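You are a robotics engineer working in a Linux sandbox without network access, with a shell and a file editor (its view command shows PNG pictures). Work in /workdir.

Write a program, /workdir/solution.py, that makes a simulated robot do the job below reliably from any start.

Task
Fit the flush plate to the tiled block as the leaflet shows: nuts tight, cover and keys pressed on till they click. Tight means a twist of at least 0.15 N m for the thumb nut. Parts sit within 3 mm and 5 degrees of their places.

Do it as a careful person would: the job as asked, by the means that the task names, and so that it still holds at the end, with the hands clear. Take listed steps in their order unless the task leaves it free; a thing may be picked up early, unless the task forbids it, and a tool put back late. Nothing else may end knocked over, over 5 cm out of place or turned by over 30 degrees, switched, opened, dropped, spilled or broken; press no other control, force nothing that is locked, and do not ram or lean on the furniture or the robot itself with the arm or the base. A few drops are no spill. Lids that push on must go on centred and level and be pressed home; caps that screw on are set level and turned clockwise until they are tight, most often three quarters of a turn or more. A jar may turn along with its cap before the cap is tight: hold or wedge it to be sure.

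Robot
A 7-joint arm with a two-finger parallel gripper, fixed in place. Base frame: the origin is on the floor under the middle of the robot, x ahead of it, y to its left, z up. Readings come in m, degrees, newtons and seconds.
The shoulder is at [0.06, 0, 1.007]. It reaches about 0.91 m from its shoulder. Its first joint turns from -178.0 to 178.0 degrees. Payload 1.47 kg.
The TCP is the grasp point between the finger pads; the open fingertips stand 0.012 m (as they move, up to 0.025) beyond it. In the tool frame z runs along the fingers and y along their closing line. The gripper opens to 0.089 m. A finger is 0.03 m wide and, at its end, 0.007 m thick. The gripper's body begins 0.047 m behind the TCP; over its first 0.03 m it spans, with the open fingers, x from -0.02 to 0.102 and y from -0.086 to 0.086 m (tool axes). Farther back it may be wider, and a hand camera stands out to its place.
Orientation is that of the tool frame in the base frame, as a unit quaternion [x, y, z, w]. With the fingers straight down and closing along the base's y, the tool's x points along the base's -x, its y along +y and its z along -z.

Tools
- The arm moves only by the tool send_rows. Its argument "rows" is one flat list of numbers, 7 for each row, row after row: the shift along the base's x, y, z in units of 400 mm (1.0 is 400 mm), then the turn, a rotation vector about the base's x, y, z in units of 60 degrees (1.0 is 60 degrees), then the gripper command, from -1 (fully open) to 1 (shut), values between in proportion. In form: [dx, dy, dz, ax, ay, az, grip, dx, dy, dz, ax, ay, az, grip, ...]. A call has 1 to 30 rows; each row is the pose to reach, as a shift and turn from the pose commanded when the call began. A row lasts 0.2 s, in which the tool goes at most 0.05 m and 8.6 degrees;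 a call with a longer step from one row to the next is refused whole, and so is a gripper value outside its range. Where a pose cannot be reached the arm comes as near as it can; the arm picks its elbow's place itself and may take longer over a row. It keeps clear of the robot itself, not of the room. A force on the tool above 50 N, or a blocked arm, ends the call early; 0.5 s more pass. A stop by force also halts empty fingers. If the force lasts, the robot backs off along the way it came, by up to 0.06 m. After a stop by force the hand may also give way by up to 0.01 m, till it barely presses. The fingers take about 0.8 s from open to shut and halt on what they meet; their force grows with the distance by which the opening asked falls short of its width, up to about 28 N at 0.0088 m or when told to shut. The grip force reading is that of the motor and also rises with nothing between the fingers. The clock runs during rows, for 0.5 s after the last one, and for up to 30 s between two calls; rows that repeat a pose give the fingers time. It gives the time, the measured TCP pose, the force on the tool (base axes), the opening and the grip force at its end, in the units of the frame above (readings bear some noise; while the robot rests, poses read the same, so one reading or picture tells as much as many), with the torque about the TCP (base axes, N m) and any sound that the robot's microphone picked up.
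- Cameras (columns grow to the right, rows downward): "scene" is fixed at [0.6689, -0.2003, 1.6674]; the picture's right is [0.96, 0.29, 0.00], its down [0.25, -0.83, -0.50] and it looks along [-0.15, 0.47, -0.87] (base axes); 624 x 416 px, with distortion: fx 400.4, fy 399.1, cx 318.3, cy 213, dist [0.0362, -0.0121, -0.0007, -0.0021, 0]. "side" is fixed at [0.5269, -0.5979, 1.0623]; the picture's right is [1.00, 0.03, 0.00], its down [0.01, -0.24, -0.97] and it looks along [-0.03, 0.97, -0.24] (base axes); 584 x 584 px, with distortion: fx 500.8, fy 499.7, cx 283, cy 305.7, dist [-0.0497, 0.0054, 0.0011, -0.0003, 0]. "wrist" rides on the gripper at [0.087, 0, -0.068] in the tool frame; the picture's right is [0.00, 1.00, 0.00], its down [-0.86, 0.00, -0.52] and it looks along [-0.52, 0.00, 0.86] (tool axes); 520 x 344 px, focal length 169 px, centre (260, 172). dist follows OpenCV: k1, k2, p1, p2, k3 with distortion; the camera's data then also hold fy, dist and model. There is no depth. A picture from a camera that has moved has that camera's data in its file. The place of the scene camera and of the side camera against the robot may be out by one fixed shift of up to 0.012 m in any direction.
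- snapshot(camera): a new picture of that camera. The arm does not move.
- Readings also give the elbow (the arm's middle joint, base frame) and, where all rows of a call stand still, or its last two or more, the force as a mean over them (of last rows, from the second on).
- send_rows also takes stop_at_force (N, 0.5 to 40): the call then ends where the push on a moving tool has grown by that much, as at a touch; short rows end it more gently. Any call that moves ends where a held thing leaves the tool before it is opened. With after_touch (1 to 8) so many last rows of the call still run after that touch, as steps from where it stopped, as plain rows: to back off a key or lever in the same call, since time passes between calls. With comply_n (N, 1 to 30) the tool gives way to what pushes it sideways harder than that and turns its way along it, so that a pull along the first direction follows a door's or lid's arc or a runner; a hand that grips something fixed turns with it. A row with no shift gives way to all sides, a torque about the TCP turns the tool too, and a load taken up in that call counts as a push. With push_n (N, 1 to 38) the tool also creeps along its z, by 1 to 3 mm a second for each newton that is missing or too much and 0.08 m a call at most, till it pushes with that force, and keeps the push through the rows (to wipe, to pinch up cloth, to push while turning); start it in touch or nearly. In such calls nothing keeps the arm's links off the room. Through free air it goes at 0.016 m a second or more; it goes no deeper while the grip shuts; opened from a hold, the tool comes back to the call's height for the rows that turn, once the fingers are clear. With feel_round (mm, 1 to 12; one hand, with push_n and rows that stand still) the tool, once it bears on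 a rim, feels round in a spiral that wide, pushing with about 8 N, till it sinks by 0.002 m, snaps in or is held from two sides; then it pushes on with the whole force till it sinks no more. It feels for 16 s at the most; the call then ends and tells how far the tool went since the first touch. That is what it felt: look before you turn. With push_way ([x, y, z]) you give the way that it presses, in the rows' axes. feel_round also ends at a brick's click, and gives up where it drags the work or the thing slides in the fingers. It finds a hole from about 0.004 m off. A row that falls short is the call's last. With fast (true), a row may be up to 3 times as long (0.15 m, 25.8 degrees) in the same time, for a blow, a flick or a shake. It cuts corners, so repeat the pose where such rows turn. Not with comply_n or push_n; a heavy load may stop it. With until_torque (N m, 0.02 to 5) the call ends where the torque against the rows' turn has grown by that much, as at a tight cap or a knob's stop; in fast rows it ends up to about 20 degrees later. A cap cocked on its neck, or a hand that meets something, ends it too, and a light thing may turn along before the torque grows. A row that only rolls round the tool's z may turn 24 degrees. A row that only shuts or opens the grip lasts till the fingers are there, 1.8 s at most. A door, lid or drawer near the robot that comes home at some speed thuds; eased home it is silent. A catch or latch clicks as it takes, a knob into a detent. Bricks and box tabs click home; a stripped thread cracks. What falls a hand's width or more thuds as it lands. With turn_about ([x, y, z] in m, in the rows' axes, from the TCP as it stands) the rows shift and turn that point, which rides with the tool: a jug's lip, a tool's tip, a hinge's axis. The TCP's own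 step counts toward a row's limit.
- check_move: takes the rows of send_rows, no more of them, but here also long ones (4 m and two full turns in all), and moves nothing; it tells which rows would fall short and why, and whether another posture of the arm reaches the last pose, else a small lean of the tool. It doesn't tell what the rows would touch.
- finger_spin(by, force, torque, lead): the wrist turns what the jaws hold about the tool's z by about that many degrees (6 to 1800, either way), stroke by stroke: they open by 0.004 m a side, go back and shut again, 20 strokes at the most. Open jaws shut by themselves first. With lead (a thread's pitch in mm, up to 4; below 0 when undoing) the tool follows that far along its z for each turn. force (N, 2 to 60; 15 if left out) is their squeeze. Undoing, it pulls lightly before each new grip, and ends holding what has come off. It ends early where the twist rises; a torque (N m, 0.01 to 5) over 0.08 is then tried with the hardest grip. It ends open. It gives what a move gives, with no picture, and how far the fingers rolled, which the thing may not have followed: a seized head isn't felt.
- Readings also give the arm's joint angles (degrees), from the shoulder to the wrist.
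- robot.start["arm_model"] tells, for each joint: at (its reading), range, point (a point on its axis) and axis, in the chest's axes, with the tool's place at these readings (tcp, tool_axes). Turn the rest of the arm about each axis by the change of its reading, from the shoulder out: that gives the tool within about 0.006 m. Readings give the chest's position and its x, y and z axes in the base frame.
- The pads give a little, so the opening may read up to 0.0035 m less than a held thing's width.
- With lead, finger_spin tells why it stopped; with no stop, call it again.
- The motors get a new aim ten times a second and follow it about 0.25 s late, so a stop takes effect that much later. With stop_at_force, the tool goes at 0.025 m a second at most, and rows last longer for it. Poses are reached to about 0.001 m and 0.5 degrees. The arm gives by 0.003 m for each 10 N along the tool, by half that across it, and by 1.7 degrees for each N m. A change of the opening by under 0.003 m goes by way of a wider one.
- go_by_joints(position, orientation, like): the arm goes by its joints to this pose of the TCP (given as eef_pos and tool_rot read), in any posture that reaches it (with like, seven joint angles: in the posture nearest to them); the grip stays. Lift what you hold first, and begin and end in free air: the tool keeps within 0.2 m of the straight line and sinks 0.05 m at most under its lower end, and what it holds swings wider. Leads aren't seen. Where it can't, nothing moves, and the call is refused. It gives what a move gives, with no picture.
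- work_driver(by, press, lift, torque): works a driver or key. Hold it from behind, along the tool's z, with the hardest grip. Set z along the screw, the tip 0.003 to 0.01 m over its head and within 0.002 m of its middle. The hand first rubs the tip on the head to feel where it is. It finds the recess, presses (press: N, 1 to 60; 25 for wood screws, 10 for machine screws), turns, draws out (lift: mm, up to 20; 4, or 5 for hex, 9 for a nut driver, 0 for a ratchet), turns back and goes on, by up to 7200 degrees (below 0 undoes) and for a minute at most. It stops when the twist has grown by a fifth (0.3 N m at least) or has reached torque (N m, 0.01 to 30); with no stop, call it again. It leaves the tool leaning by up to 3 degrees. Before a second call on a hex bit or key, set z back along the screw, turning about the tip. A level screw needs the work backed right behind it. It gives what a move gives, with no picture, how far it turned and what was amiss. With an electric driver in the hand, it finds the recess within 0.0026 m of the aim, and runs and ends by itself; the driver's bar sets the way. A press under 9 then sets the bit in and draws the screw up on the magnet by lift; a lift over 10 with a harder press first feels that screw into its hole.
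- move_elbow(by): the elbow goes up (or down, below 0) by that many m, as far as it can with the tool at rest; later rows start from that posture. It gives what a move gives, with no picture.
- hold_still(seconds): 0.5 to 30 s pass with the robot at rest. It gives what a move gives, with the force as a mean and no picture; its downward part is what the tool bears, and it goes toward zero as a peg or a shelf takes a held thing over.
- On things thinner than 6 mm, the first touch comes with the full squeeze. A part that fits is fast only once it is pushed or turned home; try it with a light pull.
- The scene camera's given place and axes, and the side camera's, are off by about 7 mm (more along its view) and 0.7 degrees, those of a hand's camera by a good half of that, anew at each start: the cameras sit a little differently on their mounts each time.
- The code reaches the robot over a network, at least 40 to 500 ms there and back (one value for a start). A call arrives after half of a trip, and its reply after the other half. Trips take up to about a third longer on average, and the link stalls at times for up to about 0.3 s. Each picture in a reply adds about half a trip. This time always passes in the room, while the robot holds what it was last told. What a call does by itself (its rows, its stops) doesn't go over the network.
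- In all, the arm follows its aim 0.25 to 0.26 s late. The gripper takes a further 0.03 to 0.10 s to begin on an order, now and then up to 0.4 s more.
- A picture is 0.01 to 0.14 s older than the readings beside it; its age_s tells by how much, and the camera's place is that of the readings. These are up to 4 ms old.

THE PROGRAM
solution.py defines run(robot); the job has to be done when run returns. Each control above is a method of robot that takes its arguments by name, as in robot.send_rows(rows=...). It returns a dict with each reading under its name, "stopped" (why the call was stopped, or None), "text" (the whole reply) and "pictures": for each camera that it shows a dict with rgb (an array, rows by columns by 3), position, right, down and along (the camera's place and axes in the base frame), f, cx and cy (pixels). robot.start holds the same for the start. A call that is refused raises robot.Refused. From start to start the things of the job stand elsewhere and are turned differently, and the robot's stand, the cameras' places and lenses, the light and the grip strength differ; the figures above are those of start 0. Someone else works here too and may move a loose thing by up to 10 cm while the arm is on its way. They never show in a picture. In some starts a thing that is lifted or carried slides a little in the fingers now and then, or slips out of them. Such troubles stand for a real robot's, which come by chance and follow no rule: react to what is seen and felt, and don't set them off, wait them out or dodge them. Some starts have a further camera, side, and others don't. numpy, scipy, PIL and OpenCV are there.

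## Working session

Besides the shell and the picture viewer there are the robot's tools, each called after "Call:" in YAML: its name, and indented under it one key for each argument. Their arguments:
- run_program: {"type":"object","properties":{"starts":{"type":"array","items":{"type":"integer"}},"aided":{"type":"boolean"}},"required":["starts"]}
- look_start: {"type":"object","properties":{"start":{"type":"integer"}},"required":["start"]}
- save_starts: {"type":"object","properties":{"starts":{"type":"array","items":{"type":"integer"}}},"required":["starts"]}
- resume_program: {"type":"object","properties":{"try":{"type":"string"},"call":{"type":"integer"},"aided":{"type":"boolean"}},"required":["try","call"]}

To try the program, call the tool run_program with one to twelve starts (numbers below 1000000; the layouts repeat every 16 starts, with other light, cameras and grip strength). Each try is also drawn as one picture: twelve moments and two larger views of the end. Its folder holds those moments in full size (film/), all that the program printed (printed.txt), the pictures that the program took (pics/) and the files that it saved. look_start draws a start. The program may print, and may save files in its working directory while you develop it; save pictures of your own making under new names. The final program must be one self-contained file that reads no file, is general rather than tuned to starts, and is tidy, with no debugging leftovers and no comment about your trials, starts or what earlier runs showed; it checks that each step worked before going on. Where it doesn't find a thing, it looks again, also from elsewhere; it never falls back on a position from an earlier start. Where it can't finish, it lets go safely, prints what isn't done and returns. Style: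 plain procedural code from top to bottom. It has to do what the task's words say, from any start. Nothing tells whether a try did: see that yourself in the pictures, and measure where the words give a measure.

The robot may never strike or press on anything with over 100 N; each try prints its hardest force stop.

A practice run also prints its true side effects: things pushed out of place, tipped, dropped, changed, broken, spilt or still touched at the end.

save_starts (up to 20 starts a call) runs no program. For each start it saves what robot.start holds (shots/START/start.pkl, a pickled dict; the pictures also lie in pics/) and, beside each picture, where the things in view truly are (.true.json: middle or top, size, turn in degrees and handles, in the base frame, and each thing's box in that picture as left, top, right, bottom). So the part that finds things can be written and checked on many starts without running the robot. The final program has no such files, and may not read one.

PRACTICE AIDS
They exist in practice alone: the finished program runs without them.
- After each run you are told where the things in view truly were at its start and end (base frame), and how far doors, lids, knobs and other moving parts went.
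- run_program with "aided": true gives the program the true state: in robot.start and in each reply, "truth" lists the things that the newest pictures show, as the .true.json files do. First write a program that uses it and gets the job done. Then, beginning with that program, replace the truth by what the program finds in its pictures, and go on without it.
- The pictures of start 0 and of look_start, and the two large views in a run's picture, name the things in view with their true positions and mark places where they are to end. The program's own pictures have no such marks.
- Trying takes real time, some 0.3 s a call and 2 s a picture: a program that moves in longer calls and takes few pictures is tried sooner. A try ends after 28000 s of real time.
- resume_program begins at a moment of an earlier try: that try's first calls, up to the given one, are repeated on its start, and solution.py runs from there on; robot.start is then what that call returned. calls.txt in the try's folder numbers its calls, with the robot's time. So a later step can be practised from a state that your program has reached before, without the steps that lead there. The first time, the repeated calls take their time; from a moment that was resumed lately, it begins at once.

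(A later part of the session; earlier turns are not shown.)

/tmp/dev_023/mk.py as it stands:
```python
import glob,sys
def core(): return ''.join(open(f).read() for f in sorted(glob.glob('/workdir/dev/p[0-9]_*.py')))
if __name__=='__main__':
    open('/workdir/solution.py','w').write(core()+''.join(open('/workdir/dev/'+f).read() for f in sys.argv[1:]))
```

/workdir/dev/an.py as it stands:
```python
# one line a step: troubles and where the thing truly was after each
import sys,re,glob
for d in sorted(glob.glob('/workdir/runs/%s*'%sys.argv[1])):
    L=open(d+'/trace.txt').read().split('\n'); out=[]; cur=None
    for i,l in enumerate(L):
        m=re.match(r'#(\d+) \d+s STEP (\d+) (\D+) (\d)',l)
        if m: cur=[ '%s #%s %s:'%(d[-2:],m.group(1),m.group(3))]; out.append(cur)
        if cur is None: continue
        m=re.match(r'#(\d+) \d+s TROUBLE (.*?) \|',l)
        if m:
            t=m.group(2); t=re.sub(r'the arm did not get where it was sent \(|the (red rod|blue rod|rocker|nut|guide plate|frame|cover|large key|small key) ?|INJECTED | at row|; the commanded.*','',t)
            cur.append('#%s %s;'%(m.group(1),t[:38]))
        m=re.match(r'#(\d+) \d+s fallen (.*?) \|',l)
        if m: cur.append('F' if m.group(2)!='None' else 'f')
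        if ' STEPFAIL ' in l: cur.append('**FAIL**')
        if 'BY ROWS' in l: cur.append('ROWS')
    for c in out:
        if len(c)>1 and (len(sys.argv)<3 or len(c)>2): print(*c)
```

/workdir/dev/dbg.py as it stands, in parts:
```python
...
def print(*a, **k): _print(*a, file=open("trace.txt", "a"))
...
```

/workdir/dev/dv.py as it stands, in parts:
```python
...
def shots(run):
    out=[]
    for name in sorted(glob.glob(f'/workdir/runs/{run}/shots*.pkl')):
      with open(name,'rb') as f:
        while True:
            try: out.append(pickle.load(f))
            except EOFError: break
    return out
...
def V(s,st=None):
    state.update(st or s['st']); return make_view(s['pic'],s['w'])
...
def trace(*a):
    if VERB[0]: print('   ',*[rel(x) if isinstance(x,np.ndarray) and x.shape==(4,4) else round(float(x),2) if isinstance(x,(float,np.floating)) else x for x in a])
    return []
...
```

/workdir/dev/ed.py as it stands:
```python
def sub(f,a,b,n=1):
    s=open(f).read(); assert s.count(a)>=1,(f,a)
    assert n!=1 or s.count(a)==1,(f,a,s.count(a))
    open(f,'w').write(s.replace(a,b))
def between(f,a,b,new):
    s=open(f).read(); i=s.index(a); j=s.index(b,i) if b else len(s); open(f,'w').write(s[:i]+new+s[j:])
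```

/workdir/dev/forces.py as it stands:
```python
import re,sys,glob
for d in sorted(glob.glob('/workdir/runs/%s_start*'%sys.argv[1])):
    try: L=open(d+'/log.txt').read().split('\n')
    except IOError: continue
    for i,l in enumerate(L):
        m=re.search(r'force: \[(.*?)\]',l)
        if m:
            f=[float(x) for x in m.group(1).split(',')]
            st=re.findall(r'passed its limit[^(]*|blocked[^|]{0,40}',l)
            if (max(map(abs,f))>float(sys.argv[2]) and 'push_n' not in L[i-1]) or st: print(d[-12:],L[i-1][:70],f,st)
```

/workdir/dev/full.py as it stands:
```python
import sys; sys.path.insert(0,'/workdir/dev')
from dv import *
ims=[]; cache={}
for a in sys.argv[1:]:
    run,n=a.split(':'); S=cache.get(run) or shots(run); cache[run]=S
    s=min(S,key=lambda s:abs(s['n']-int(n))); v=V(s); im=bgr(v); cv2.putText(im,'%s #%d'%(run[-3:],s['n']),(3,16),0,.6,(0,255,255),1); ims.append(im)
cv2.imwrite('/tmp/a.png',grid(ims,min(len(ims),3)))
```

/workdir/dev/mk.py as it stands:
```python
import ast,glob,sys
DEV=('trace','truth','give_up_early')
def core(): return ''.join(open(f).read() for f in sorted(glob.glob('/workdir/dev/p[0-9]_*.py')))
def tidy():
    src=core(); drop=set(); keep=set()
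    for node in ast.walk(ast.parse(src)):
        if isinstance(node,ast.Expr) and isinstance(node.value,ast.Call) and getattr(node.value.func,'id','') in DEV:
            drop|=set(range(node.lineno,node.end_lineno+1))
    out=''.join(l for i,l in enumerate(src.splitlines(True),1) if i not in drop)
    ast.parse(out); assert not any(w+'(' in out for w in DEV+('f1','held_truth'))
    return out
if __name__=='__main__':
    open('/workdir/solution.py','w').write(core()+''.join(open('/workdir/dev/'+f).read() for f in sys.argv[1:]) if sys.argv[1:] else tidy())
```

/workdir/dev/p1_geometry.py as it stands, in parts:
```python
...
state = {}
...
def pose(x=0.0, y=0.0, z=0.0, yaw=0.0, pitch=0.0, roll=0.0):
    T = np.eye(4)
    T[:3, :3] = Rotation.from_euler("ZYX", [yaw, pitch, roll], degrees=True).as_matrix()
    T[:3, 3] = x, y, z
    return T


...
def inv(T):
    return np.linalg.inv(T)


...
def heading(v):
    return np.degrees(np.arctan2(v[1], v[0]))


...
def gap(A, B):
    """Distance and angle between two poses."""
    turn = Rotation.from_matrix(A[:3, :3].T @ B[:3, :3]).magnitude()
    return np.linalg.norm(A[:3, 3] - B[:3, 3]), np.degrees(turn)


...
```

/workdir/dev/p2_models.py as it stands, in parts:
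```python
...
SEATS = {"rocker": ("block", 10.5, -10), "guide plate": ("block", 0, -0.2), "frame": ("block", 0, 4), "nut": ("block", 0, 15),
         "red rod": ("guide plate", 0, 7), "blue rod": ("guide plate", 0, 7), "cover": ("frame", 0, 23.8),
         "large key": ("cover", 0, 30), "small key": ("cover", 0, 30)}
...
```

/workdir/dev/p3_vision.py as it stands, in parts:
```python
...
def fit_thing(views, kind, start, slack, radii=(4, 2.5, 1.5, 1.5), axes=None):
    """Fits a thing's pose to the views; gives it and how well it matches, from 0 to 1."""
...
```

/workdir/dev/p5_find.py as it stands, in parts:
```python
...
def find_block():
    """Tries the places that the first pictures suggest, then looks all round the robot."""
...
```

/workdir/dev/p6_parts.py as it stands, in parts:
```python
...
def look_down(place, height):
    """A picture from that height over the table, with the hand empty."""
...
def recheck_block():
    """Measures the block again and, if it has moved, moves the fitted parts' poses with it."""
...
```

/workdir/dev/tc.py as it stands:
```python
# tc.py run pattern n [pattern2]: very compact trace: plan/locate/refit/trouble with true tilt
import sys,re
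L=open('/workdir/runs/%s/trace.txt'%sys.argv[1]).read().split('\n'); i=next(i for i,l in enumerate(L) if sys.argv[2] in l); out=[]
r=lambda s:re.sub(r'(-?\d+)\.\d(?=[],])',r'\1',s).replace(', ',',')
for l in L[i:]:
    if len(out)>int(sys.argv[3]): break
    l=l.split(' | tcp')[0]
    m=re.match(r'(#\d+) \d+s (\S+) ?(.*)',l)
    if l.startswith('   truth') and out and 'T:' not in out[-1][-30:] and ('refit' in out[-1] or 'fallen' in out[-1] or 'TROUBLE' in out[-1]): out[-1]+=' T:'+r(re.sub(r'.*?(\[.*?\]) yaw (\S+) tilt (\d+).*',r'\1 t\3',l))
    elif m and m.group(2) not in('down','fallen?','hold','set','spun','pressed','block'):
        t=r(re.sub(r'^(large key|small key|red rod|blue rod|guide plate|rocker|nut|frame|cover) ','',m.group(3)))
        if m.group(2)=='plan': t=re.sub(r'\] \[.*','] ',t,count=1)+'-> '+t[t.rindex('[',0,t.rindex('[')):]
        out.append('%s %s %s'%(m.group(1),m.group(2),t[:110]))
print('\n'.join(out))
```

Call:
run_program:
  starts: [132,133,134,135,137,138,139,142]
  aided: true

```text
start 132: the program ran to its end; ended at 1573 s after 761 calls; force stops 0; side effects: none; picture: runs/037_start132/film.png
truly, at the start (base frame, m): rocker middle [0.266, 0.402, 0.754], turned -46.0 degrees; push rod middle [0.785, -0.089, 0.747], turned 14.0 degrees; rocker middle [0.43, 0.176, 0.748], turned -11.0 degrees; push rod middle [0.696, -0.012, 0.753], turned 38.0 degrees; guide plate middle [0.191, 0.479, 0.754], turned -46.0 degrees; mounting frame middle [0.335, 0.536, 0.753], turned -46.0 degrees; thumb nut middle [0.533, 0.017, 0.745], turned -136.0 degrees; thumb nut middle [0.823, -0.024, 0.745], turned 43.0 degrees; cover plate middle [0.764, 0.127, 0.758], turned -45.0 degrees; large flush key middle [0.503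, 0.11, 0.748], turned -56.0 degrees; small flush key middle [0.653, 0.033, 0.754], turned -45.0 degrees; tiled block middle [0.527, 0.308, 0.769], turned -45.0 degrees; rocker board middle [0.29, 0.493, 0.744], turned -46.0 degrees
truly, at the end (base frame, m): rocker middle [0.552, 0.297, 0.768], turned 135.0 degrees; push rod middle [0.509, 0.326, 0.779], turned -150.0 degrees; rocker middle [0.517, 0.333, 0.768], turned -45.0 degrees; push rod middle [0.545, 0.29, 0.779], turned -146.0 degrees; guide plate middle [0.527, 0.308, 0.789], turned -45.0 degrees; mounting frame middle [0.527, 0.308, 0.793], turned 135.0 degrees; thumb nut middle [0.585, 0.25, 0.795], turned -143.0 degrees; thumb nut middle [0.823, -0.024, 0.745], turned 43.0 degrees; cover plate middle [0.527, 0.308, 0.798], turned -45.0 degrees; large flush key middle [0.499, 0.317, 0.818], turned -45.0 degrees; small flush key middle [0.612, 0.136, 0.756], turned -27.0 degrees; tiled block middle [0.527, 0.308, 0.769], turned -45.0 degrees; key board middle [0.721, 0.085, 0.758], turned -45.0 degrees; rocker board middle [0.29, 0.493, 0.744], turned -46.0 degrees; flush plate leaflet middle [0.807, 0.453, 0.873], turned -44.0 degrees
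failed steps [9, 10]

start 133: the program ran to its end; ended at 1204 s after 519 calls; force stops 0; side effects: none; picture: runs/037_start133/film.png
truly, at the start (base frame, m): rocker middle [0.281, 0.279, 0.748], turned 126.0 degrees; push rod middle [0.739, -0.025, 0.747], turned -106.0 degrees; rocker middle [0.045, 0.454, 0.748], turned 48.0 degrees; push rod middle [0.46, 0.124, 0.753], turned 12.0 degrees; guide plate middle [0.11, 0.535, 0.754], turned -47.0 degrees; mounting frame middle [0.254, 0.589, 0.753], turned -47.0 degrees; thumb nut middle [0.676, -0.133, 0.745], turned -178.0 degrees; thumb nut middle [0.571, -0.022, 0.751], turned -157.0 degrees; cover plate middle [0.654, 0.159, 0.758], turned -46.0 degrees; large flush key middle [0.555, 0.075, 0.754], turned 4.0 degrees; small flush key middle [0.33, 0.221, 0.748], turned 147.0 degrees; rocker board middle [0.209, 0.547, 0.744], turned -47.0 degrees; tiled block middle [0.421, 0.343, 0.769], turned -45.0 degrees
truly, at the end (base frame, m): rocker middle [0.41, 0.369, 0.768], turned -45.0 degrees; rocker middle [0.446, 0.332, 0.768], turned -45.0 degrees; push rod middle [0.44, 0.324, 0.779], turned 81.0 degrees; guide plate middle [0.421, 0.342, 0.789], turned -45.0 degrees; mounting frame middle [0.421, 0.342, 0.793], turned 135.0 degrees; thumb nut middle [0.676, -0.133, 0.745], turned -178.0 degrees; thumb nut middle [0.479, 0.285, 0.795], turned -164.0 degrees; cover plate middle [0.421, 0.343, 0.798], turned -45.0 degrees; large flush key middle [0.4, 0.363, 0.808], turned 135.0 degrees; small flush key middle [0.44, 0.323, 0.808], turned 135.0 degrees; tiled block middle [0.421, 0.343, 0.769], turned -45.0 degrees; rocker board middle [0.209, 0.547, 0.744], turned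 -47.0 degrees; key board middle [0.611, 0.117, 0.758], turned -46.0 degrees; flush plate leaflet middle [0.639, 0.553, 0.873], turned -52.0 degrees
failed steps []

start 134: the program ran to its end; ended at 909 s after 431 calls; force stops 0; side effects: none; picture: runs/037_start134/film.png
truly, at the start (base frame, m): rocker middle [0.306, 0.364, 0.748], turned 34.0 degrees; push rod middle [0.566, 0.038, 0.747], turned -136.0 degrees; rocker middle [0.306, 0.501, 0.754], turned -31.0 degrees; push rod middle [0.521, 0.141, 0.75], turned -71.0 degrees; guide plate middle [0.18, 0.609, 0.754], turned -50.0 degrees; mounting frame middle [0.327, 0.657, 0.753], turned -50.0 degrees; thumb nut middle [0.681, -0.063, 0.745], turned -129.0 degrees; thumb nut middle [0.813, 0.029, 0.745], turned -172.0 degrees; cover plate middle [0.728, 0.233, 0.758], turned -45.0 degrees; large flush key middle [0.412, 0.271, 0.748], turned 170.0 degrees; small flush key middle [0.617, 0.139, 0.754], turned -45.0 degrees; rocker board middle [0.28, 0.617, 0.744], turned -50.0 degrees; tiled block middle [0.491, 0.414, 0.769], turned -45.0 degrees
truly, at the end (base frame, m): rocker middle [0.517, 0.402, 0.768], turned -45.0 degrees; push rod middle [0.473, 0.431, 0.779], turned 39.0 degrees; rocker middle [0.481, 0.44, 0.768], turned -45.0 degrees; push rod middle [0.51, 0.395, 0.779], turned -108.0 degrees; guide plate middle [0.491, 0.413, 0.789], turned -45.0 degrees; mounting frame middle [0.492, 0.413, 0.793], turned 134.0 degrees; thumb nut middle [0.681, -0.063, 0.745], turned -129.0 degrees; thumb nut middle [0.549, 0.355, 0.795], turned 175.0 degrees; cover plate middle [0.491, 0.414, 0.798], turned -45.0 degrees; large flush key middle [0.471, 0.434, 0.808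], turned 135.0 degrees; small flush key middle [0.511, 0.394, 0.808], turned -46.0 degrees; tiled block middle [0.491, 0.414, 0.769], turned -45.0 degrees; rocker board middle [0.28, 0.617, 0.744], turned -50.0 degrees; flush plate leaflet middle [0.703, 0.626, 0.873], turned -45.0 degrees; key board middle [0.686, 0.191, 0.758], turned -45.0 degrees
failed steps []

start 135: the program ran to its end; ended at 1063 s after 458 calls; force stops 0; side effects: none; picture: runs/037_start135/film.png
truly, at the start (base frame, m): rocker middle [0.235, 0.316, 0.748], turned -123.0 degrees; push rod middle [0.539, 0.003, 0.747], turned 9.0 degrees; rocker middle [0.34, 0.266, 0.748], turned 158.0 degrees; push rod middle [0.627, -0.078, 0.747], turned 45.0 degrees; guide plate middle [0.186, 0.524, 0.754], turned -46.0 degrees; mounting frame middle [0.329, 0.581, 0.753], turned -46.0 degrees; thumb nut middle [0.719, -0.13, 0.745], turned -130.0 degrees; thumb nut middle [0.884, 0.016, 0.745], turned -24.0 degrees; cover plate middle [0.728, 0.163, 0.758], turned -45.0 degrees; large flush key middle [0.592, 0.087, 0.754], turned 137.0 degrees; small flush key middle [0.457, 0.168, 0.748], turned 39.0 degrees; tiled block middle [0.491, 0.343, 0.769], turned -45.0 degrees
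truly, at the end (base frame, m): rocker middle [0.518, 0.332, 0.768], turned -45.0 degrees; push rod middle [0.474, 0.362, 0.779], turned 61.0 degrees; rocker middle [0.48, 0.369, 0.768], turned 136.0 degrees; push rod middle [0.51, 0.324, 0.779], turned -138.0 degrees; guide plate middle [0.492, 0.343, 0.789], turned -45.0 degrees; mounting frame middle [0.492, 0.343, 0.793], turned 135.0 degrees; thumb nut middle [0.719, -0.13, 0.745], turned -130.0 degrees; thumb nut middle [0.549, 0.285, 0.795], turned 89.0 degrees; cover plate middle [0.491, 0.343, 0.798], turned -45.0 degrees; large flush key middle [0.471, 0.363, 0.808], turned 135.0 degrees; small flush key middle [0.511, 0.323, 0.808], turned -45.0 degrees; tiled block middle [0.491, 0.343, 0.769], turned -45.0 degrees; rocker board middle [0.285, 0.539, 0.744], turned -46.0 degrees; flush plate leaflet middle [0.695, 0.568, 0.873], turned -43.0 degrees; key board middle [0.686, 0.12, 0.758], turned -45.0 degrees; teal mailer front wall middle [0.518, 0.426, 0.483], turned to 0.0 degrees (shut 90.0, open 0.0)
truly, parts that move: teal mailer front wall turns from 90 (shut) to 0 (open) degrees: 0 at the start, 0 to 0 on the way, 0 at the end; teal mailer left front ear turns from 90 (shut) to 0 (open) degrees: -0 at the start, -0 to -0 on the way, -0 at the end; teal mailer right front ear turns from 90 (shut) to 0 (open) degrees: -0 at the start, -0 to -0 on the way, -0 at the end
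failed steps []

start 137: the program ran to its end; ended at 837 s after 440 calls; force stops 0; side effects: none; picture: runs/037_start137/film.png
truly, at the start (base frame, m): rocker middle [0.156, 0.488, 0.748], turned -132.0 degrees; push rod middle [0.704, 0.063, 0.753], turned 59.0 degrees; rocker middle [0.392, 0.294, 0.748], turned 117.0 degrees; push rod middle [0.586, 0.104, 0.756], turned -14.0 degrees; guide plate middle [0.195, 0.574, 0.754], turned -45.0 degrees; mounting frame middle [0.337, 0.634, 0.753], turned -45.0 degrees; thumb nut middle [0.59, 0.054, 0.745], turned 105.0 degrees; thumb nut middle [0.613, 0.009, 0.745], turned -176.0 degrees; cover plate middle [0.764, 0.198, 0.758], turned -45.0 degrees; large flush key middle [0.461, 0.221, 0.748], turned 97.0 degrees; small flush key middle [0.769, -0.07, 0.748], turned 56.0 degrees; key board middle [0.721, 0.156, 0.758], turned -45.0 degrees
truly, at the end (base frame, m): rocker middle [0.552, 0.368, 0.768], turned 134.0 degrees; push rod middle [0.508, 0.397, 0.779], turned -122.0 degrees; rocker middle [0.516, 0.404, 0.768], turned -45.0 degrees; push rod middle [0.544, 0.361, 0.779], turned 127.0 degrees; guide plate middle [0.526, 0.379, 0.789], turned -45.0 degrees; mounting frame middle [0.528, 0.378, 0.793], turned 135.0 degrees; thumb nut middle [0.585, 0.32, 0.795], turned 40.0 degrees; thumb nut middle [0.613, 0.009, 0.745], turned -176.0 degrees; cover plate middle [0.527, 0.378, 0.798], turned -45.0 degrees; large flush key middle [0.506, 0.399, 0.808], turned 135.0 degrees; small flush key middle [0.547, 0.358, 0.808], turned -45.0 degrees; tiled block middle [0.527, 0.378, 0.769], turned -45.0 degrees; key board middle [0.721, 0.156, 0.758], turned -45.0 degrees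; rocker board middle [0.293, 0.59, 0.744], turned -45.0 degrees; flush plate leaflet middle [0.683, 0.65, 0.873], turned -57.0 degrees; teal mailer front wall middle [0.553, 0.461, 0.483], turned to 0.0 degrees (shut 90.0, open 0.0)
truly, parts that move: teal mailer front wall turns from 90 (shut) to 0 (open) degrees: 0 at the start, 0 to 0 on the way, 0 at the end; teal mailer right front ear turns from 90 (shut) to 0 (open) degrees: -0 at the start, -0 to -0 on the way, -0 at the end; teal mailer left front ear turns from 90 (shut) to 0 (open) degrees: -0 at the start, -0 to -0 on the way, -0 at the end; teal mailer left inner wall turns from 90 (shut) to 0 (open) degrees: 0 at the start, 0 to 0 on the way, 0 at the end; teal mailer left outer wall turns from 90 (shut) to 0 (open) degrees: 0 at the start, 0 to 0 on the way, 0 at the end; teal mailer right inner wall turns from 90 (shut) to 0 (open) degrees: 0 at the start, 0 to 0 on the way, 0 at the end
failed steps []

start 138: the program ran to its end; ended at 894 s after 445 calls; force stops 0; side effects: none; picture: runs/037_start138/film.png
truly, at the start (base frame, m): rocker middle [0.28, 0.252, 0.748], turned -3.0 degrees; push rod middle [0.688, -0.13, 0.747], turned 124.0 degrees; rocker middle [0.087, 0.393, 0.748], turned -144.0 degrees; push rod middle [0.552, -0.015, 0.753], turned 121.0 degrees; guide plate middle [0.153, 0.489, 0.754], turned -46.0 degrees; mounting frame middle [0.296, 0.546, 0.753], turned -46.0 degrees; thumb nut middle [0.64, -0.16, 0.745], turned 69.0 degrees; thumb nut middle [0.612, -0.046, 0.751], turned -9.0 degrees; cover plate middle [0.693, 0.127, 0.758], turned -45.0 degrees; large flush key middle [0.528, 0.087, 0.754], turned -45.0 degrees; small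 flush key middle [0.806, -0.112, 0.748], turned 21.0 degrees; rocker board middle [0.251, 0.503, 0.744], turned -46.0 degrees; tiled block middle [0.456, 0.308, 0.769], turned -45.0 degrees
truly, at the end (base frame, m): rocker middle [0.445, 0.334, 0.768], turned -45.0 degrees; push rod middle [0.439, 0.326, 0.779], turned 143.0 degrees; rocker middle [0.482, 0.297, 0.768], turned -45.0 degrees; push rod middle [0.475, 0.289, 0.779], turned 120.0 degrees; guide plate middle [0.456, 0.308, 0.789], turned -45.0 degrees; mounting frame middle [0.457, 0.307, 0.793], turned 135.0 degrees; thumb nut middle [0.64, -0.16, 0.745], turned 69.0 degrees; thumb nut middle [0.514, 0.249, 0.795], turned -79.0 degrees; cover plate middle [0.456, 0.307, 0.798], turned -45.0 degrees; large flush key middle [0.436, 0.328, 0.808], turned -45.0 degrees; small flush key middle [0.476, 0.288, 0.808], turned -45.0 degrees; tiled block middle [0.456, 0.307, 0.769], turned -45.0 degrees; rocker board middle [0.251, 0.503, 0.744], turned -46.0 degrees; flush plate leaflet middle [0.668, 0.52, 0.873], turned -45.0 degrees; key board middle [0.651, 0.085, 0.758], turned -45.0 degrees
failed steps []

start 139: the program ran to its end; ended at 956 s after 446 calls; force stops 0; side effects: none; picture: runs/037_start139/film.png
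truly, at the start (base frame, m): rocker middle [0.188, 0.334, 0.748], turned -134.0 degrees; push rod middle [0.522, -0.042, 0.747], turned 112.0 degrees; rocker middle [0.291, 0.241, 0.748], turned -100.0 degrees; push rod middle [0.625, 0.321, 0.756], turned -29.0 degrees; guide plate middle [0.105, 0.531, 0.754], turned -47.0 degrees; mounting frame middle [0.25, 0.585, 0.753], turned -47.0 degrees; thumb nut middle [0.727, -0.026, 0.745], turned -131.0 degrees; thumb nut middle [0.661, -0.149, 0.745], turned -133.0 degrees; cover plate middle [0.658, 0.163, 0.758], turned -45.0 degrees; large flush key middle [0.718, -0.11, 0.748], turned 148.0 degrees; small flush key middle [0.393, 0.169, 0.748], turned 41.0 degrees; tiled block middle [0.421, 0.343, 0.769], turned -45.0 degrees; rocker board middle [0.204, 0.543, 0.744], turned -47.0 degrees
truly, at the end (base frame, m): rocker middle [0.446, 0.331, 0.768], turned -45.0 degrees; push rod middle [0.404, 0.361, 0.779], turned -89.0 degrees; rocker middle [0.409, 0.369, 0.768], turned 135.0 degrees; push rod middle [0.44, 0.325, 0.779], turned -117.0 degrees; guide plate middle [0.421, 0.342, 0.789], turned -45.0 degrees; mounting frame middle [0.421, 0.343, 0.793], turned 135.0 degrees; thumb nut middle [0.479, 0.285, 0.795], turned -66.0 degrees; thumb nut middle [0.661, -0.149, 0.745], turned -133.0 degrees; cover plate middle [0.421, 0.343, 0.798], turned -45.0 degrees; large flush key middle [0.4, 0.363, 0.808], turned -45.0 degrees; small flush key middle [0.44, 0.323, 0.808], turned -45.0 degrees; tiled block middle [0.421, 0.343, 0.769], turned -45.0 degrees; rocker board middle [0.204, 0.543, 0.744], turned -47.0 degrees; flush plate leaflet middle [0.628, 0.559, 0.873], turned -42.0 degrees; key board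 middle [0.615, 0.12, 0.758], turned -45.0 degrees
failed steps []

start 142: the program ran to its end; ended at 906 s after 467 calls; force stops 0; side effects: none; picture: runs/037_start142/film.png
truly, at the start (base frame, m): rocker middle [0.328, -0.185, 0.748], turned -158.0 degrees; push rod middle [0.305, -0.585, 0.747], turned -143.0 degrees; rocker middle [0.346, 0.045, 0.754], turned 73.0 degrees; push rod middle [0.426, -0.52, 0.753], turned 151.0 degrees; guide plate middle [0.355, 0.15, 0.754], turned -85.0 degrees; mounting frame middle [0.502, 0.104, 0.753], turned -85.0 degrees; thumb nut middle [0.363, -0.649, 0.745], turned 113.0 degrees; thumb nut middle [0.518, -0.693, 0.745], turned -49.0 degrees; cover plate middle [0.53, -0.5, 0.758], turned -90.0 degrees; large flush key middle [0.385, -0.412, 0.754], turned -90.0 degrees; small flush key middle [0.315, -0.275, 0.748], turned 94.0 degrees; tiled block middle [0.49, -0.205, 0.769], turned -90.0 degrees; key board middle [0.47, -0.5, 0.758], turned -90.0 degrees
truly, at the end (base frame, m): rocker middle [0.5, -0.178, 0.768], turned -92.0 degrees; push rod middle [0.489, -0.179, 0.779], turned -93.0 degrees; rocker middle [0.5, -0.232, 0.768], turned -90.0 degrees; push rod middle [0.49, -0.231, 0.779], turned 154.0 degrees; guide plate middle [0.49, -0.205, 0.789], turned -90.0 degrees; mounting frame middle [0.49, -0.204, 0.793], turned 90.0 degrees; thumb nut middle [0.49, -0.287, 0.795], turned 120.0 degrees; thumb nut middle [0.518, -0.693, 0.745], turned -49.0 degrees; cover plate middle [0.49, -0.205, 0.798], turned -90.0 degrees; large flush key middle [0.49, -0.176, 0.808], turned -90.0 degrees; small flush key middle [0.49, -0.233, 0.808], turned 90.0 degrees; tiled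 block middle [0.49, -0.205, 0.769], turned -90.0 degrees; rocker board middle [0.44, 0.099, 0.744], turned -85.0 degrees; flush plate leaflet middle [0.79, -0.229, 0.873], turned -83.0 degrees; key board middle [0.47, -0.5, 0.758], turned -90.0 degrees
failed steps []
```

```bash
cd /workdir/dev; grep -c INJECTED /workdir/runs/037_*/trace.txt | tr '\n' ' '; echo; grep -h "TROUBLE.*INJECTED" /workdir/runs/037_*/trace.txt | wc -l; python3 forces.py 037 9; grep -A3 "measured red rod" /workdir/runs/037_start133/trace.txt | cut -c1-170; tail -12 /workdir/runs/037_start133/trace.txt | grep rod; python3 tc.py 037_start132 "STEP 9" 75 | cut -c1-170
```

```text
/workdir/runs/037_start132/trace.txt:9 /workdir/runs/037_start133/trace.txt:7 /workdir/runs/037_start134/trace.txt:7 /workdir/runs/037_start135/trace.txt:7 /workdir/runs/037_start137/trace.txt:6 /workdir/runs/037_start138/trace.txt:5 /workdir/runs/037_start139/trace.txt:7 /workdir/runs/037_start142/trace.txt:7 
55
#268 692s measured red rod [-25.7, -1.5, 6.7] [-154.2, 0.0, -89.9] 0.85 off 1.69 -0.34 0.07 | tcp [-5.7, -21.3, 60.6] F [0.5, 0.6, -0.2] w 88.5  
   truth push rod [-25.4, -1.3, -6.9] yaw -30.8 tilt 0 z [-28.0, 14.0]
#268 692s STEP 7 blue rod 1 | tcp [-5.7, -21.3, 60.6] F [0.5, 0.6, -0.2] w 88.5  
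#270 696s locate blue rod [194.5, -134.5, -33.3] [55.8, 0.0, 0.9] 5 1.0 | tcp [204.8, -116.0, 76.2] F [0.3, -0.1, 0.3] w 88.5  
   truth push rod [-25.4, -1.3, -6.9] yaw -30.8 tilt 0 z [-28.0, 14.0]
   truth push rod [26.9, 0.2, -6.9] yaw 126.2 tilt 0 z [-28.0, 14.0]
#399 STEP 9 large key 1
#401 locate [122,-155,-29] [-11,-0,-0] 2 1.0
#403 refit [122,-155,-29] [-11,0,0] 0.98 T:[122,-156,-38] t0
#403 plan True 10.5 51 6 [78,0,-0] -> [-29,0,30] [-0,0,0]
#411 TROUBLE the arm did not get where it was sent (INJECTED drop at row 12 of 14) T:[122,-155,-38] t0
#421 fallen [-35,-13,39] [178,0,-0] T:[-35,-13,32] t0
#423 locate [-36,-13,39] [178,0,-0] 1 0.92
#425 refit [-35,-13,40] [178,-0,0] 0.94 T:[-35,-13,32] t0
#425 plan True 10.46 51 6 [88,0,-0] -> [-29,0,30] [179,0,0]
#436 lowered [-29,0,40] [179,0,-0]
#440 lowered [-29,0,40] [180,0,-0]
#441 felt [-29,4,40] [179,0,-0] 0,1]]
#445 lowered [-29,0,40] [179,-0,0]
#446 felt [-30,0,40] [178,0,-0] 1,-0.0001,1]]
#451 lowered [-29,0,40] [179,0,-0]
#452 felt [-32,-4,39] [179,0,-0] 1,-0.0001,1]]
#453 TROUBLE the large key does not go into its place T:[-30,-1,35] t1
#462 locate [-36,-12,40] [178,-0,0] 1 0.91
#464 refit [-36,-12,39] [178,-0,0] 0.93 T:[-35,-13,31] t0
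#464 plan True 10.46 51 6 [88,0,-0] -> [-29,0,30] [179,0,0]
#476 lowered [-28,0,39] [179,-0,0]
#481 lowered [-29,0,40] [180,-0,-0]
#482 felt [-31,-1,39] [-179,0,-0] 1,-0.0001,1]]
#486 lowered [-29,0,39] [179,0,-0]
#487 felt [-28,-0,39] [-179,0,-0] 0,1]]
#491 lowered [-29,0,39] [179,-0,0]
#492 felt [-29,-1,39] [179,0,-0] 001,1]]
#493 TROUBLE the large key does not go into its place T:[-29,-1,36] t0
#504 locate [-37,-12,39] [179,-0,0] 1 0.9
#506 refit [-37,-12,39] [179,-0,-0] 0.92 T:[-37,-13,32] t0
#506 plan True 10.46 51 6 [89,0,-0] -> [-29,0,30] [179,0,0]
#517 lowered [-29,0,39] [179,0,-0]
#521 lowered [-28,0,39] [179,0,-0]
#522 felt [-29,3,39] [179,-0,-0] 1,-0.0001,1]]
#526 lowered [-29,0,39] [179,0,-0]
#527 felt [-28,0,39] [-179,-0,-0] 0,1]]
#531 lowered [-29,-0,39] [179,-0,-0]
#532 felt [-24,-4,40] [-179,-0,-0] 1,-0.0001,1]]
#533 TROUBLE the large key does not go into its place T:[-27,-2,36] t1
#542 locate [-36,-12,39] [179,-0,0] 1 0.93
#544 refit [-36,-12,40] [179,-0,-0] 0.91 T:[-37,-13,32] t0
#544 plan True 10.46 51 6 [89,0,-0] -> [-29,0,30] [179,0,0]
#555 lowered [-28,0,40] [179,-0,-0]
#559 lowered [-29,0,40] [179,-0,-0]
#560 felt [-29,4,40] [179,-0,-0] 0,1]]
#565 lowered [-28,1,40] [179,0,0]
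#566 felt [-27,0,40] [179,0,-0] 0]]
#570 lowered [-28,0,40] [179,0,-0]
#571 felt [-25,-0,39] [-179,0,-0] 0]]
#572 TROUBLE the large key does not go into its place T:[-29,-1,36] t0
#572 STEPFAIL 9 often: the large key does not go into its place
#579 STEP 10 small key 1
#581 locate [272,-104,-24] [0,-0,0] 2 1.0
#583 refit [272,-105,-24] [0,1,-0] 0.99 T:[272,-105,-32] t0
#583 plan True 10.54 64 6 [0,0,-0] -> [28,-0,30] [-0,0,0]
#592 TROUBLE the arm did not get where it was sent (INJECTED drop at row 7 of 16) T:[272,-105,-32] t0
#600 fallen [171,-61,-21] [-162,-3,-0] T:[170,-61,-30] t4
#602 locate [171,-61,-21] [-162,-3,-0] 2 1.0
#604 refit [171,-61,-22] [-162,-5,-1] 0.93 T:[170,-61,-30] t4
#604 plan True 10.46 64 6 [18,-5,1] -> [28,-0,30] [179,0,0]
#615 lowered [28,0,40] [179,-0,-0]
#620 lowered [29,0,39] [179,0,0]
#621 felt [26,0,39] [-179,0,0] 1,-0.0001,1]]
#625 lowered [28,0,39] [180,0,-0]
#626 felt [30,2,40] [-178,-0,-0] 0]]
#631 lowered [28,0,39] [179,-0,0]
#632 felt [27,-9,40] [-178,-0,-0] 1,-0.0001,1]]
#633 TROUBLE the small key does not go into its place T:[27,-1,37] t1
#642 locate [172,-61,-22] [-162,-5,-1] 2 0.98
#644 refit [172,-61,-22] [-162,-5,-1] 0.99 T:[171,-62,-30] t4
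#644 plan True 10.46 64 6 [17,-5,1] -> [28,-0,30] [179,0,0]
#655 lowered [28,0,39] [179,-0,-0]
#659 lowered [28,-0,39] [179,0,0]
#660 felt [25,-2,40] [-176,-0,0] 0,1]]
#665 lowered [27,-0,39] [179,0,-0]
#666 felt [26,-8,40] [-178,-0,-0] 1,-0.0001,1]]
```

```bash
cd /workdir/dev; python3 an.py 037 2>&1 | cut -c1-260 | awk 'length>110' | sed 's/INJECTED drop at row/INJ/g'
```

```text
32 #399 large key: #411 drop 12 of 14); F #453 does not go into its place; #493 does not go into its place; #533 does not go into its place; #572 does not go into its place; **FAIL**
32 #579 small key: #592 drop 7 of 16); F #633 does not go into its place; #672 does not go into its place; #713 does not go into its place; #752 does not go into its place; **FAIL**
```

```bash
cd /workdir/dev; python3 tc.py 037_start132 "STEP 8" 16 | cut -c1-170; grep -E "HEARD" /workdir/runs/037_start132/trace.txt | tail -8 | cut -c1-200; tail -14 /workdir/runs/037_start132/trace.txt | cut -c1-120; rm -f /tmp/a.png; python3 full.py 037_start132:399 037_start132:423 037_start132:433 037_start132:579 037_start132:612 037_start132:761
```

```text
#357 STEP 8 cover 1
#359 locate [294,40,-16] [-0,-0,0] 2 0.89
#361 refit [294,40,-17] [-0,-0,-0] 0.94 T:[295,40,-28] t0
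#361 plan True 9.42 11.8 6 [90,10,-0] -> [-0,0,23] [-0,0,0]
#369 TROUBLE the arm did not get where it was sent (INJECTED drop at row 10 of 17) T:[295,40,-28] t0
#377 fallen [141,17,21] [-0,20,-0] T:[136,17,10] t21
#379 locate [141,17,20] [-0,20,-0] 1 0.91
#381 refit [141,17,21] [-0,20,-0] 0.93 T:[136,17,10] t21
#381 plan True 9.32 11.8 6 [85,9,20] -> [-0,0,23] [-0,0,0]
#392 lowered [-0,0,23] [-0,0,-0]
#399 measured [-0,0,24] [-0,-0,-0] 0.84 off 0.71 0.65 0.88
#399 STEP 9 large key 1
#401 locate [122,-155,-29] [-11,-0,-0] 2 1.0
#403 refit [122,-155,-29] [-11,0,0] 0.98 T:[122,-156,-38] t0
#403 plan True 10.5 51 6 [78,0,-0] -> [-29,0,30] [-0,0,0]
#411 TROUBLE the arm did not get where it was sent (INJECTED drop at row 12 of 14) T:[122,-155,-38] t0
#421 fallen [-35,-13,39] [178,0,-0]
   HEARD 392 send_rows snap
#752 1560s STEPFAIL 10 often: the small key does not go into its place | tcp [24.5, -1.3, 55.8] F [0.9, 0.0, 0.1] w 63.8
#756 1567s set down [172.1, -60.3, -22.0] [-162.0, -3.5, -1.3] | tcp [173.2, -60.3, -9.2] F [0.9, -1.0, 1.7] w 63.8 stop
#761 1573s END | tcp [-8.8, -37.6, 111.4] F [0.2, -0.7, 0.3] w 89.1  
   truth rocker [14.7, 10.2, -18.0] yaw 180.0 tilt 180 z [-26.0, -10.0]
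   truth push rod [-36.2, 0.3, -7.0] yaw -105.0 tilt 0 z [-28.0, 14.0]
   truth rocker [-35.5, 10.9, -18.0] yaw -0.0 tilt 0 z [-26.0, -10.0]
   truth push rod [14.7, 0.3, -7.0] yaw -101.0 tilt 0 z [-28.0, 14.0]
   truth guide plate [-10.8, 0.3, 3.0] yaw -0.0 tilt 0 z [-5.0, 11.0]
   truth mounting frame [-10.8, 0.3, 7.0] yaw 180.0 tilt 0 z [0.0, 15.0]
   truth thumb nut [71.2, 0.3, 9.0] yaw -98.0 tilt 0 z [4.0, 15.0]
   truth thumb nut [433.3, -25.3, -41.0] yaw 88.0 tilt 0 z [-46.0, -35.0]
   truth cover plate [-10.8, 0.3, 12.0] yaw -0.0 tilt 0 z [0.0, 24.0]
   truth large flush key [-37.0, -13.1, 32.0] yaw -0.0 tilt 0 z [24.0, 40.0]
   truth small flush key [170.9, -61.3, -30.0] yaw 18.0 tilt 4 z [-40.0, -20.0]
```

View /tmp/a.png

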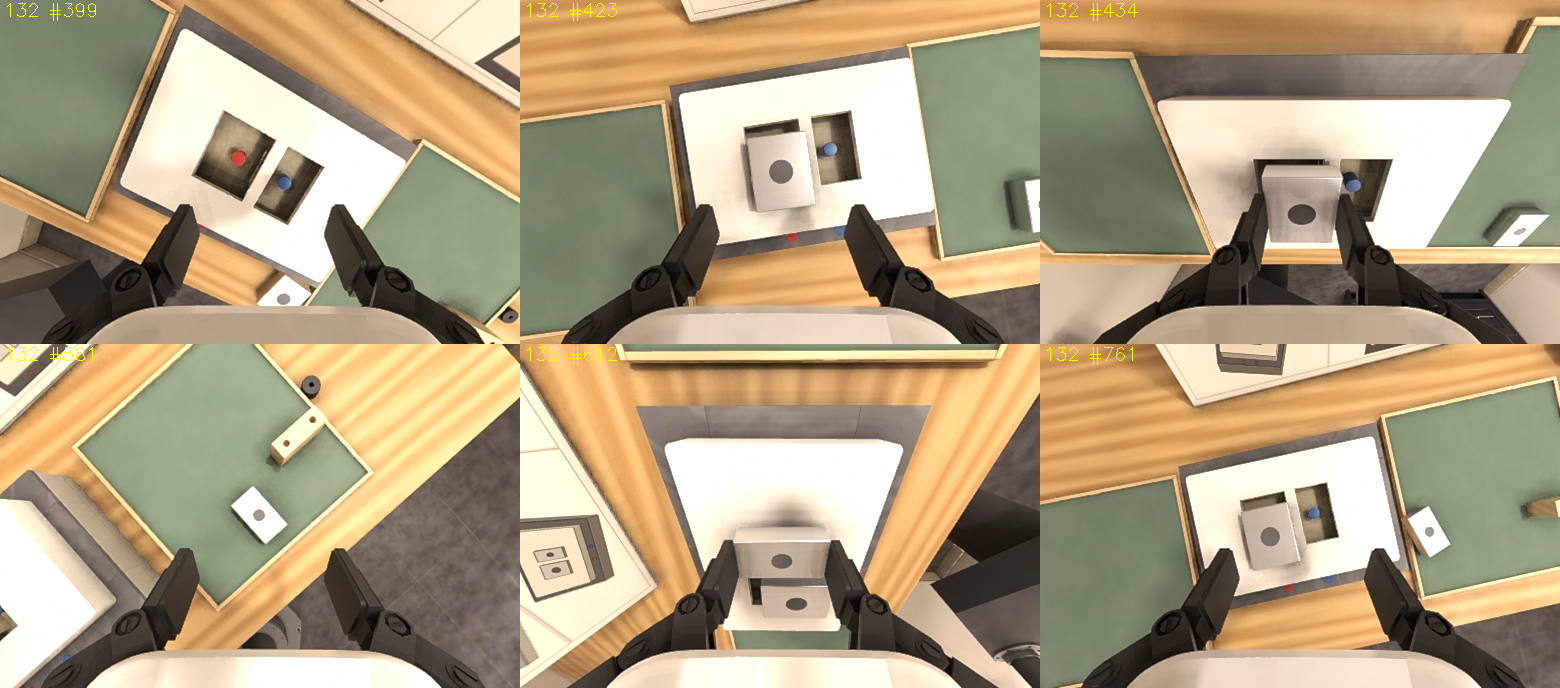

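```bash
cd /workdir/runs; for d in 037_start* 035_start*; do grep -E "STEP [0-9]|block again" $d/trace.txt | awk -v d=${d: -3} '/STEP/{s=$4} /block again/{gsub(/[][,]/,""); printf "%s s%s %s,%s,%s q%s; ", d, s, $5,$6,$8,$11}'; done | fold -w 220
```

```text
132 s1 0.1,-0.3,-0.0 q0.91; 132 s2 0.1,-0.2,-0.0 q0.82; 132 s3 -0.4,-0.2,-0.0 q0.76; 132 s6 0.2,-0.1,-0.0 q0.97; 132 s7 -0.0,-0.4,0.0 q0.98; 132 s8 -0.2,0.1,0.0 q0.8; 132 s9 9.4,0.0,0.1 q0.69; 132 s9 1.2,-0.0,-0.0 q0.8; 
132 s10 0.2,0.0,0.0 q0.8; 132 s10 0.2,0.0,0.0 q0.82; 133 s0 0.1,-0.1,-0.0 q0.98; 133 s3 -0.1,-0.3,-0.0 q0.58; 133 s5 -0.2,0.1,-0.0 q0.97; 133 s6 -0.2,-0.1,-0.0 q0.96; 133 s7 -0.1,-0.2,-0.0 q0.96; 133 s8 -0.3,-0.1,0.0 q0.
85; 133 s9 -0.1,0.3,-0.1 q0.94; 133 s10 -0.2,-0.0,-0.1 q0.93; 133 s10 -0.1,0.2,-0.0 q0.95; 134 s1 0.1,-0.1,-0.0 q0.9; 134 s2 0.0,-0.4,-0.1 q0.82; 134 s3 -0.1,-0.1,-0.0 q0.55; 134 s5 0.1,0.2,-0.0 q0.97; 134 s7 -0.1,-0.1,-
0.1 q0.95; 134 s8 -0.3,-0.6,-0.1 q0.82; 134 s9 -0.2,-0.0,-0.1 q0.94; 134 s10 -0.1,-0.3,-0.1 q0.97; 135 s0 0.0,0.1,0.0 q0.95; 135 s1 -0.0,-0.1,-0.0 q0.89; 135 s2 -0.0,0.1,-0.0 q0.82; 135 s3 -0.1,0.0,0.1 q0.52; 135 s5 -0.2
,0.1,0.1 q0.92; 135 s5 -0.3,0.1,0.1 q0.92; 135 s8 -0.4,0.2,0.2 q0.81; 135 s9 -0.4,0.2,0.1 q0.97; 137 s0 1.1,0.1,-0.2 q0.98; 137 s1 -0.6,-0.3,0.1 q0.91; 137 s2 -0.8,0.1,0.1 q0.65; 137 s3 -0.6,-0.2,0.1 q0.96; 137 s6 -1.7,-
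0.1,0.2 q0.96; 137 s7 0.3,0.2,-0.0 q0.94; 137 s8 0.4,0.0,-0.0 q0.84; 138 s0 -0.1,-0.1,-0.1 q0.95; 138 s2 -0.7,0.2,-0.0 q0.84; 138 s6 -0.6,-0.4,-0.2 q0.92; 138 s7 -0.1,-0.2,-0.2 q0.94; 138 s8 -0.3,-0.2,-0.1 q0.77; 138 s10
 -0.2,-0.0,-0.1 q0.96; 139 s0 0.2,-0.1,-0.0 q0.97; 139 s2 0.4,0.1,-0.0 q0.83; 139 s5 0.3,0.3,-0.1 q0.99; 139 s6 0.1,-0.0,-0.1 q0.99; 139 s7 0.3,-0.4,-0.1 q0.97; 139 s8 0.1,-0.0,-0.1 q0.97; 139 s9 0.2,0.0,-0.1 q0.97; 142 
s1 0.1,-0.0,-0.1 q0.93; 142 s2 -0.1,0.2,-0.1 q0.71; 142 s3 -0.1,-0.2,-0.0 q0.75; 142 s5 0.2,0.0,-0.1 q0.98; 142 s6 -0.0,-0.1,-0.1 q0.99; 142 s7 -0.2,-0.1,-0.0 q0.98; 142 s8 0.3,-0.1,-0.1 q0.84; 142 s10 -0.5,-0.0,-0.0 q0.
94; 120 s6 -0.1,0.0,0.0 q0.98; 123 s5 1.9,-1.5,-0.6 q1.0; 127 s7 -0.1,-0.3,-0.1 q0.96; 
```

```bash
cd /workdir/dev; cat > t49.py <<'E'
from dv import *
for d in sorted(glob.glob('/workdir/runs/037_start*'))+['/workdir/runs/035_start123']:
    ns=[int(l.split()[0][1:]) for l in open(d+'/trace.txt') if 'block again' in l]
    S=[s for s in shots(d.split('/')[-1]) if s['n'] in ns]; out=[]
    for s in S:
        v=V(s); B=state['block']
        q0=fit_thing([v],'block',B,(0.01,)*6,(1.5,1.5))[1]
        T,q=fit_thing([v],'block',B,(5,5,.1,0,0,3),(6,4,3,2,1.5,1.5))
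        r=[]
        for dx,dy,a in ((2,0,0),(0,2,0),(-4,3,1)):
            B2=B@pose(dx,dy,0,a); T2,q2=fit_thing([v],'block',B2,(5,5,.1,0,0,3),(6,4,3,2,1.5,1.5)); r.append('%.0f/%.0f'%(100*(q2-fit_thing([v],'block',B2,(0.01,)*6,(1.5,1.5))[1]),gap(T2,B)[0]))
        out.append('%.1f:%+.0f(%s)'%(gap(T,B)[0],100*(q-q0),' '.join(r)))
    print(d[-3:],*out)
E
OMP_NUM_THREADS=1 python3 t49.py
```

```text
132 0.4:+1(37/0 56/0 79/0) 0.2:+0(34/0 49/0 67/0) 0.4:-7(33/0 36/0 36/0) 0.3:+0(44/0 64/0 76/0) 0.4:+2(49/0 61/0 77/0) 0.3:+1(36/0 53/0 64/0) 9.4:-28(16/9 29/9 46/10) 1.2:+25(-1/1 71/1 51/1) 0.2:+2(27/0 49/0 54/0) 0.2:-1(31/0 53/0 53/0)
133 0.1:+0(41/0 60/0 85/0) 0.3:+1(29/0 38/0 34/0) 0.2:+0(46/0 60/0 66/0) 0.2:-1(45/0 62/0 74/0) 0.2:+0(47/0 61/0 74/0) 0.3:+1(32/0 63/0 60/0) 0.3:-0(18/9 54/0 35/9) 0.2:+2(19/9 59/0 43/10) 0.2:+1(16/9 57/0 40/8)
134 0.1:+1(40/0 53/0 74/0) 0.4:+1(37/0 48/0 68/0) 0.1:+1(24/0 33/0 39/0) 0.2:+2(47/0 56/0 78/0) 0.1:+0(43/0 60/0 69/0) 0.7:+3(35/1 58/1 54/1) 0.2:+1(15/9 52/0 37/9) 0.3:+0(7/9 58/0 45/8)
135 0.1:+0(35/0 58/0 80/0) 0.1:-1(32/0 53/0 74/0) 0.1:+0(33/0 49/0 66/0) 0.2:+0(23/0 28/0 41/0) 0.2:+2(35/0 60/0 68/0) 0.3:+0(37/0 58/0 68/0) 0.4:+5(27/0 57/0 65/0) 0.5:+2(44/0 54/0 68/0)
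137 1.1:+20(17/1 74/1 72/1) 0.7:+4(41/1 56/1 76/1) 0.8:+3(22/1 39/1 53/1) 0.7:-1(53/1 50/1 59/1) 1.7:+32(44/2 80/2 73/2) 0.4:-2(39/0 55/0 74/0) 0.4:+6(28/0 59/0 71/0)
138 0.2:+1(38/0 60/0 73/0) 0.8:+6(38/1 34/1 43/1) 0.7:+8(42/1 58/1 65/1) 0.2:+4(41/0 59/0 63/0) 0.3:-1(8/0 53/0 51/0) 0.2:+0(21/9 55/0 63/0)
139 0.2:+1(39/0 59/0 87/0) 0.4:+6(29/0 51/0 69/0) 0.4:+3(40/0 60/0 78/0) 0.1:+1(46/0 62/0 78/0) 0.5:+2(42/1 67/0 80/0) 0.1:-1(42/0 63/0 72/0) 0.2:+1(21/9 58/0 39/8)
142 0.1:+0(37/0 55/0 78/0) 0.2:-1(27/0 40/0 54/0) 0.2:-1(34/0 39/0 55/0) 0.2:-1(40/0 58/0 79/0) 0.1:+4(46/0 65/0 76/0) 0.2:+2(45/0 62/0 78/0) 0.3:+1(29/0 60/0 63/0) 0.5:+2(9/10 56/0 48/9)
123 2.4:+76(50/2 88/2 85/2)
```

```bash
cd /workdir/dev; python3 - <<'E'
from ed import *
between('p6_parts.py','def recheck_block',None,'''def recheck_block():
    """Measures the block again, by its cover once that is on. If it has moved, the fitted parts have moved with it."""
    fitted = [thing for thing in state["things"] if thing["settled"] and thing["kind"] in SEATS]
    kind, before = next((("cover", thing["pose"]) for thing in fitted if thing["kind"] == "cover"), ("block", state["block"]))
    view = look_down(before[:3, 3], 300)
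    T, quality = fit_thing([view], kind, before, (5, 5, 0.1, 0, 0, 3), (6, 4, 3, 2, 1.5, 1.5))
    trace("block again", T, quality)
    if quality < 0.35:
        T, quality = find_block()[0], 1
    if quality > fit_thing([view], kind, before, (0.01,) * 6, (1.5, 1.5))[1] + 0.25:
        move = pose(*T[:2, 3], before[2, 3], heading(T[:, 0])) @ inv(before)
        trace("BLOCK MOVED", gap(T, before)[0])
        state["block"] = move @ state["block"]
        for thing in fitted:
            thing["pose"] = move @ thing["pose"]


''')
E
cat > t49.py <<'E'
from dv import *
for d in sorted(glob.glob('/workdir/runs/037_start*')):
    ns=[int(l.split()[0][1:]) for l in open(d+'/trace.txt') if 'block again' in l]
    S=[s for s in shots(d.split('/')[-1]) if s['n'] in ns]; out=[]
    for s in S:
        v=V(s); c=[t['pose'] for t in state['things'] if t['kind']=='cover' and t['settled']]
        if not c: continue
        B=c[0]
        q0=fit_thing([v],'cover',B,(0.01,)*6,(1.5,1.5))[1]
        T,q=fit_thing([v],'cover',B,(5,5,.1,0,0,3),(6,4,3,2,1.5,1.5))
        r=[]
        for dx,dy,a in ((2,0,0),(0,2,0),(-4,3,1)):
            B2=B@pose(dx,dy,0,a); T2,q2=fit_thing([v],'cover',B2,(5,5,.1,0,0,3),(6,4,3,2,1.5,1.5)); r.append('%.0f/%.0f'%(100*(q2-fit_thing([v],'cover',B2,(0.01,)*6,(1.5,1.5))[1]),gap(T2,B)[0]))
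        out.append('%.1f:%.2f%+.0f(%s)'%(gap(T,B)[0],q,100*(q-q0),' '.join(r)))
    print(d[-3:],*out)
E
OMP_NUM_THREADS=1 python3 t49.py; python3 an.py 037 2>&1 | cut -c1-200 | awk 'length>62' | grep -v "^32 #[35]"
```

```text
132 0.1:0.85+0(40/0 43/0 81/0) 0.8:0.52+4(2/1 39/1 71/10) 0.3:0.51+0(1/0 46/0 73/11) 0.7:0.50-2(4/1 38/1 73/11)
133 0.2:0.92+0(37/0 50/0 88/0) 0.1:0.72+0(26/0 33/0 52/0) 0.2:0.78-2(27/0 39/0 66/0)
134 0.2:0.96+0(45/0 52/0 95/0) 0.4:0.84+2(40/0 45/0 73/0)
135 0.1:0.91-1(37/0 49/0 89/0)
137
138 0.2:0.86+0(38/0 42/0 69/0)
139 0.2:0.94+2(39/0 52/0 91/0)
142 0.3:0.85-0(35/0 48/0 66/0)
32 #22 rocker: #35 drop 7 of 12); #37 stopped in row 3: the held thing left ; F
35 #210 nut: #223 drop 17 of 30); F #248 the fingers did not close on ;
39 #197 red rod: #212 drop 9 of 23); F #226 is not where it was;
42 #375 large key: #387 drop 13 of 16); #389 stopped in row 3: the held thing left ; F
```

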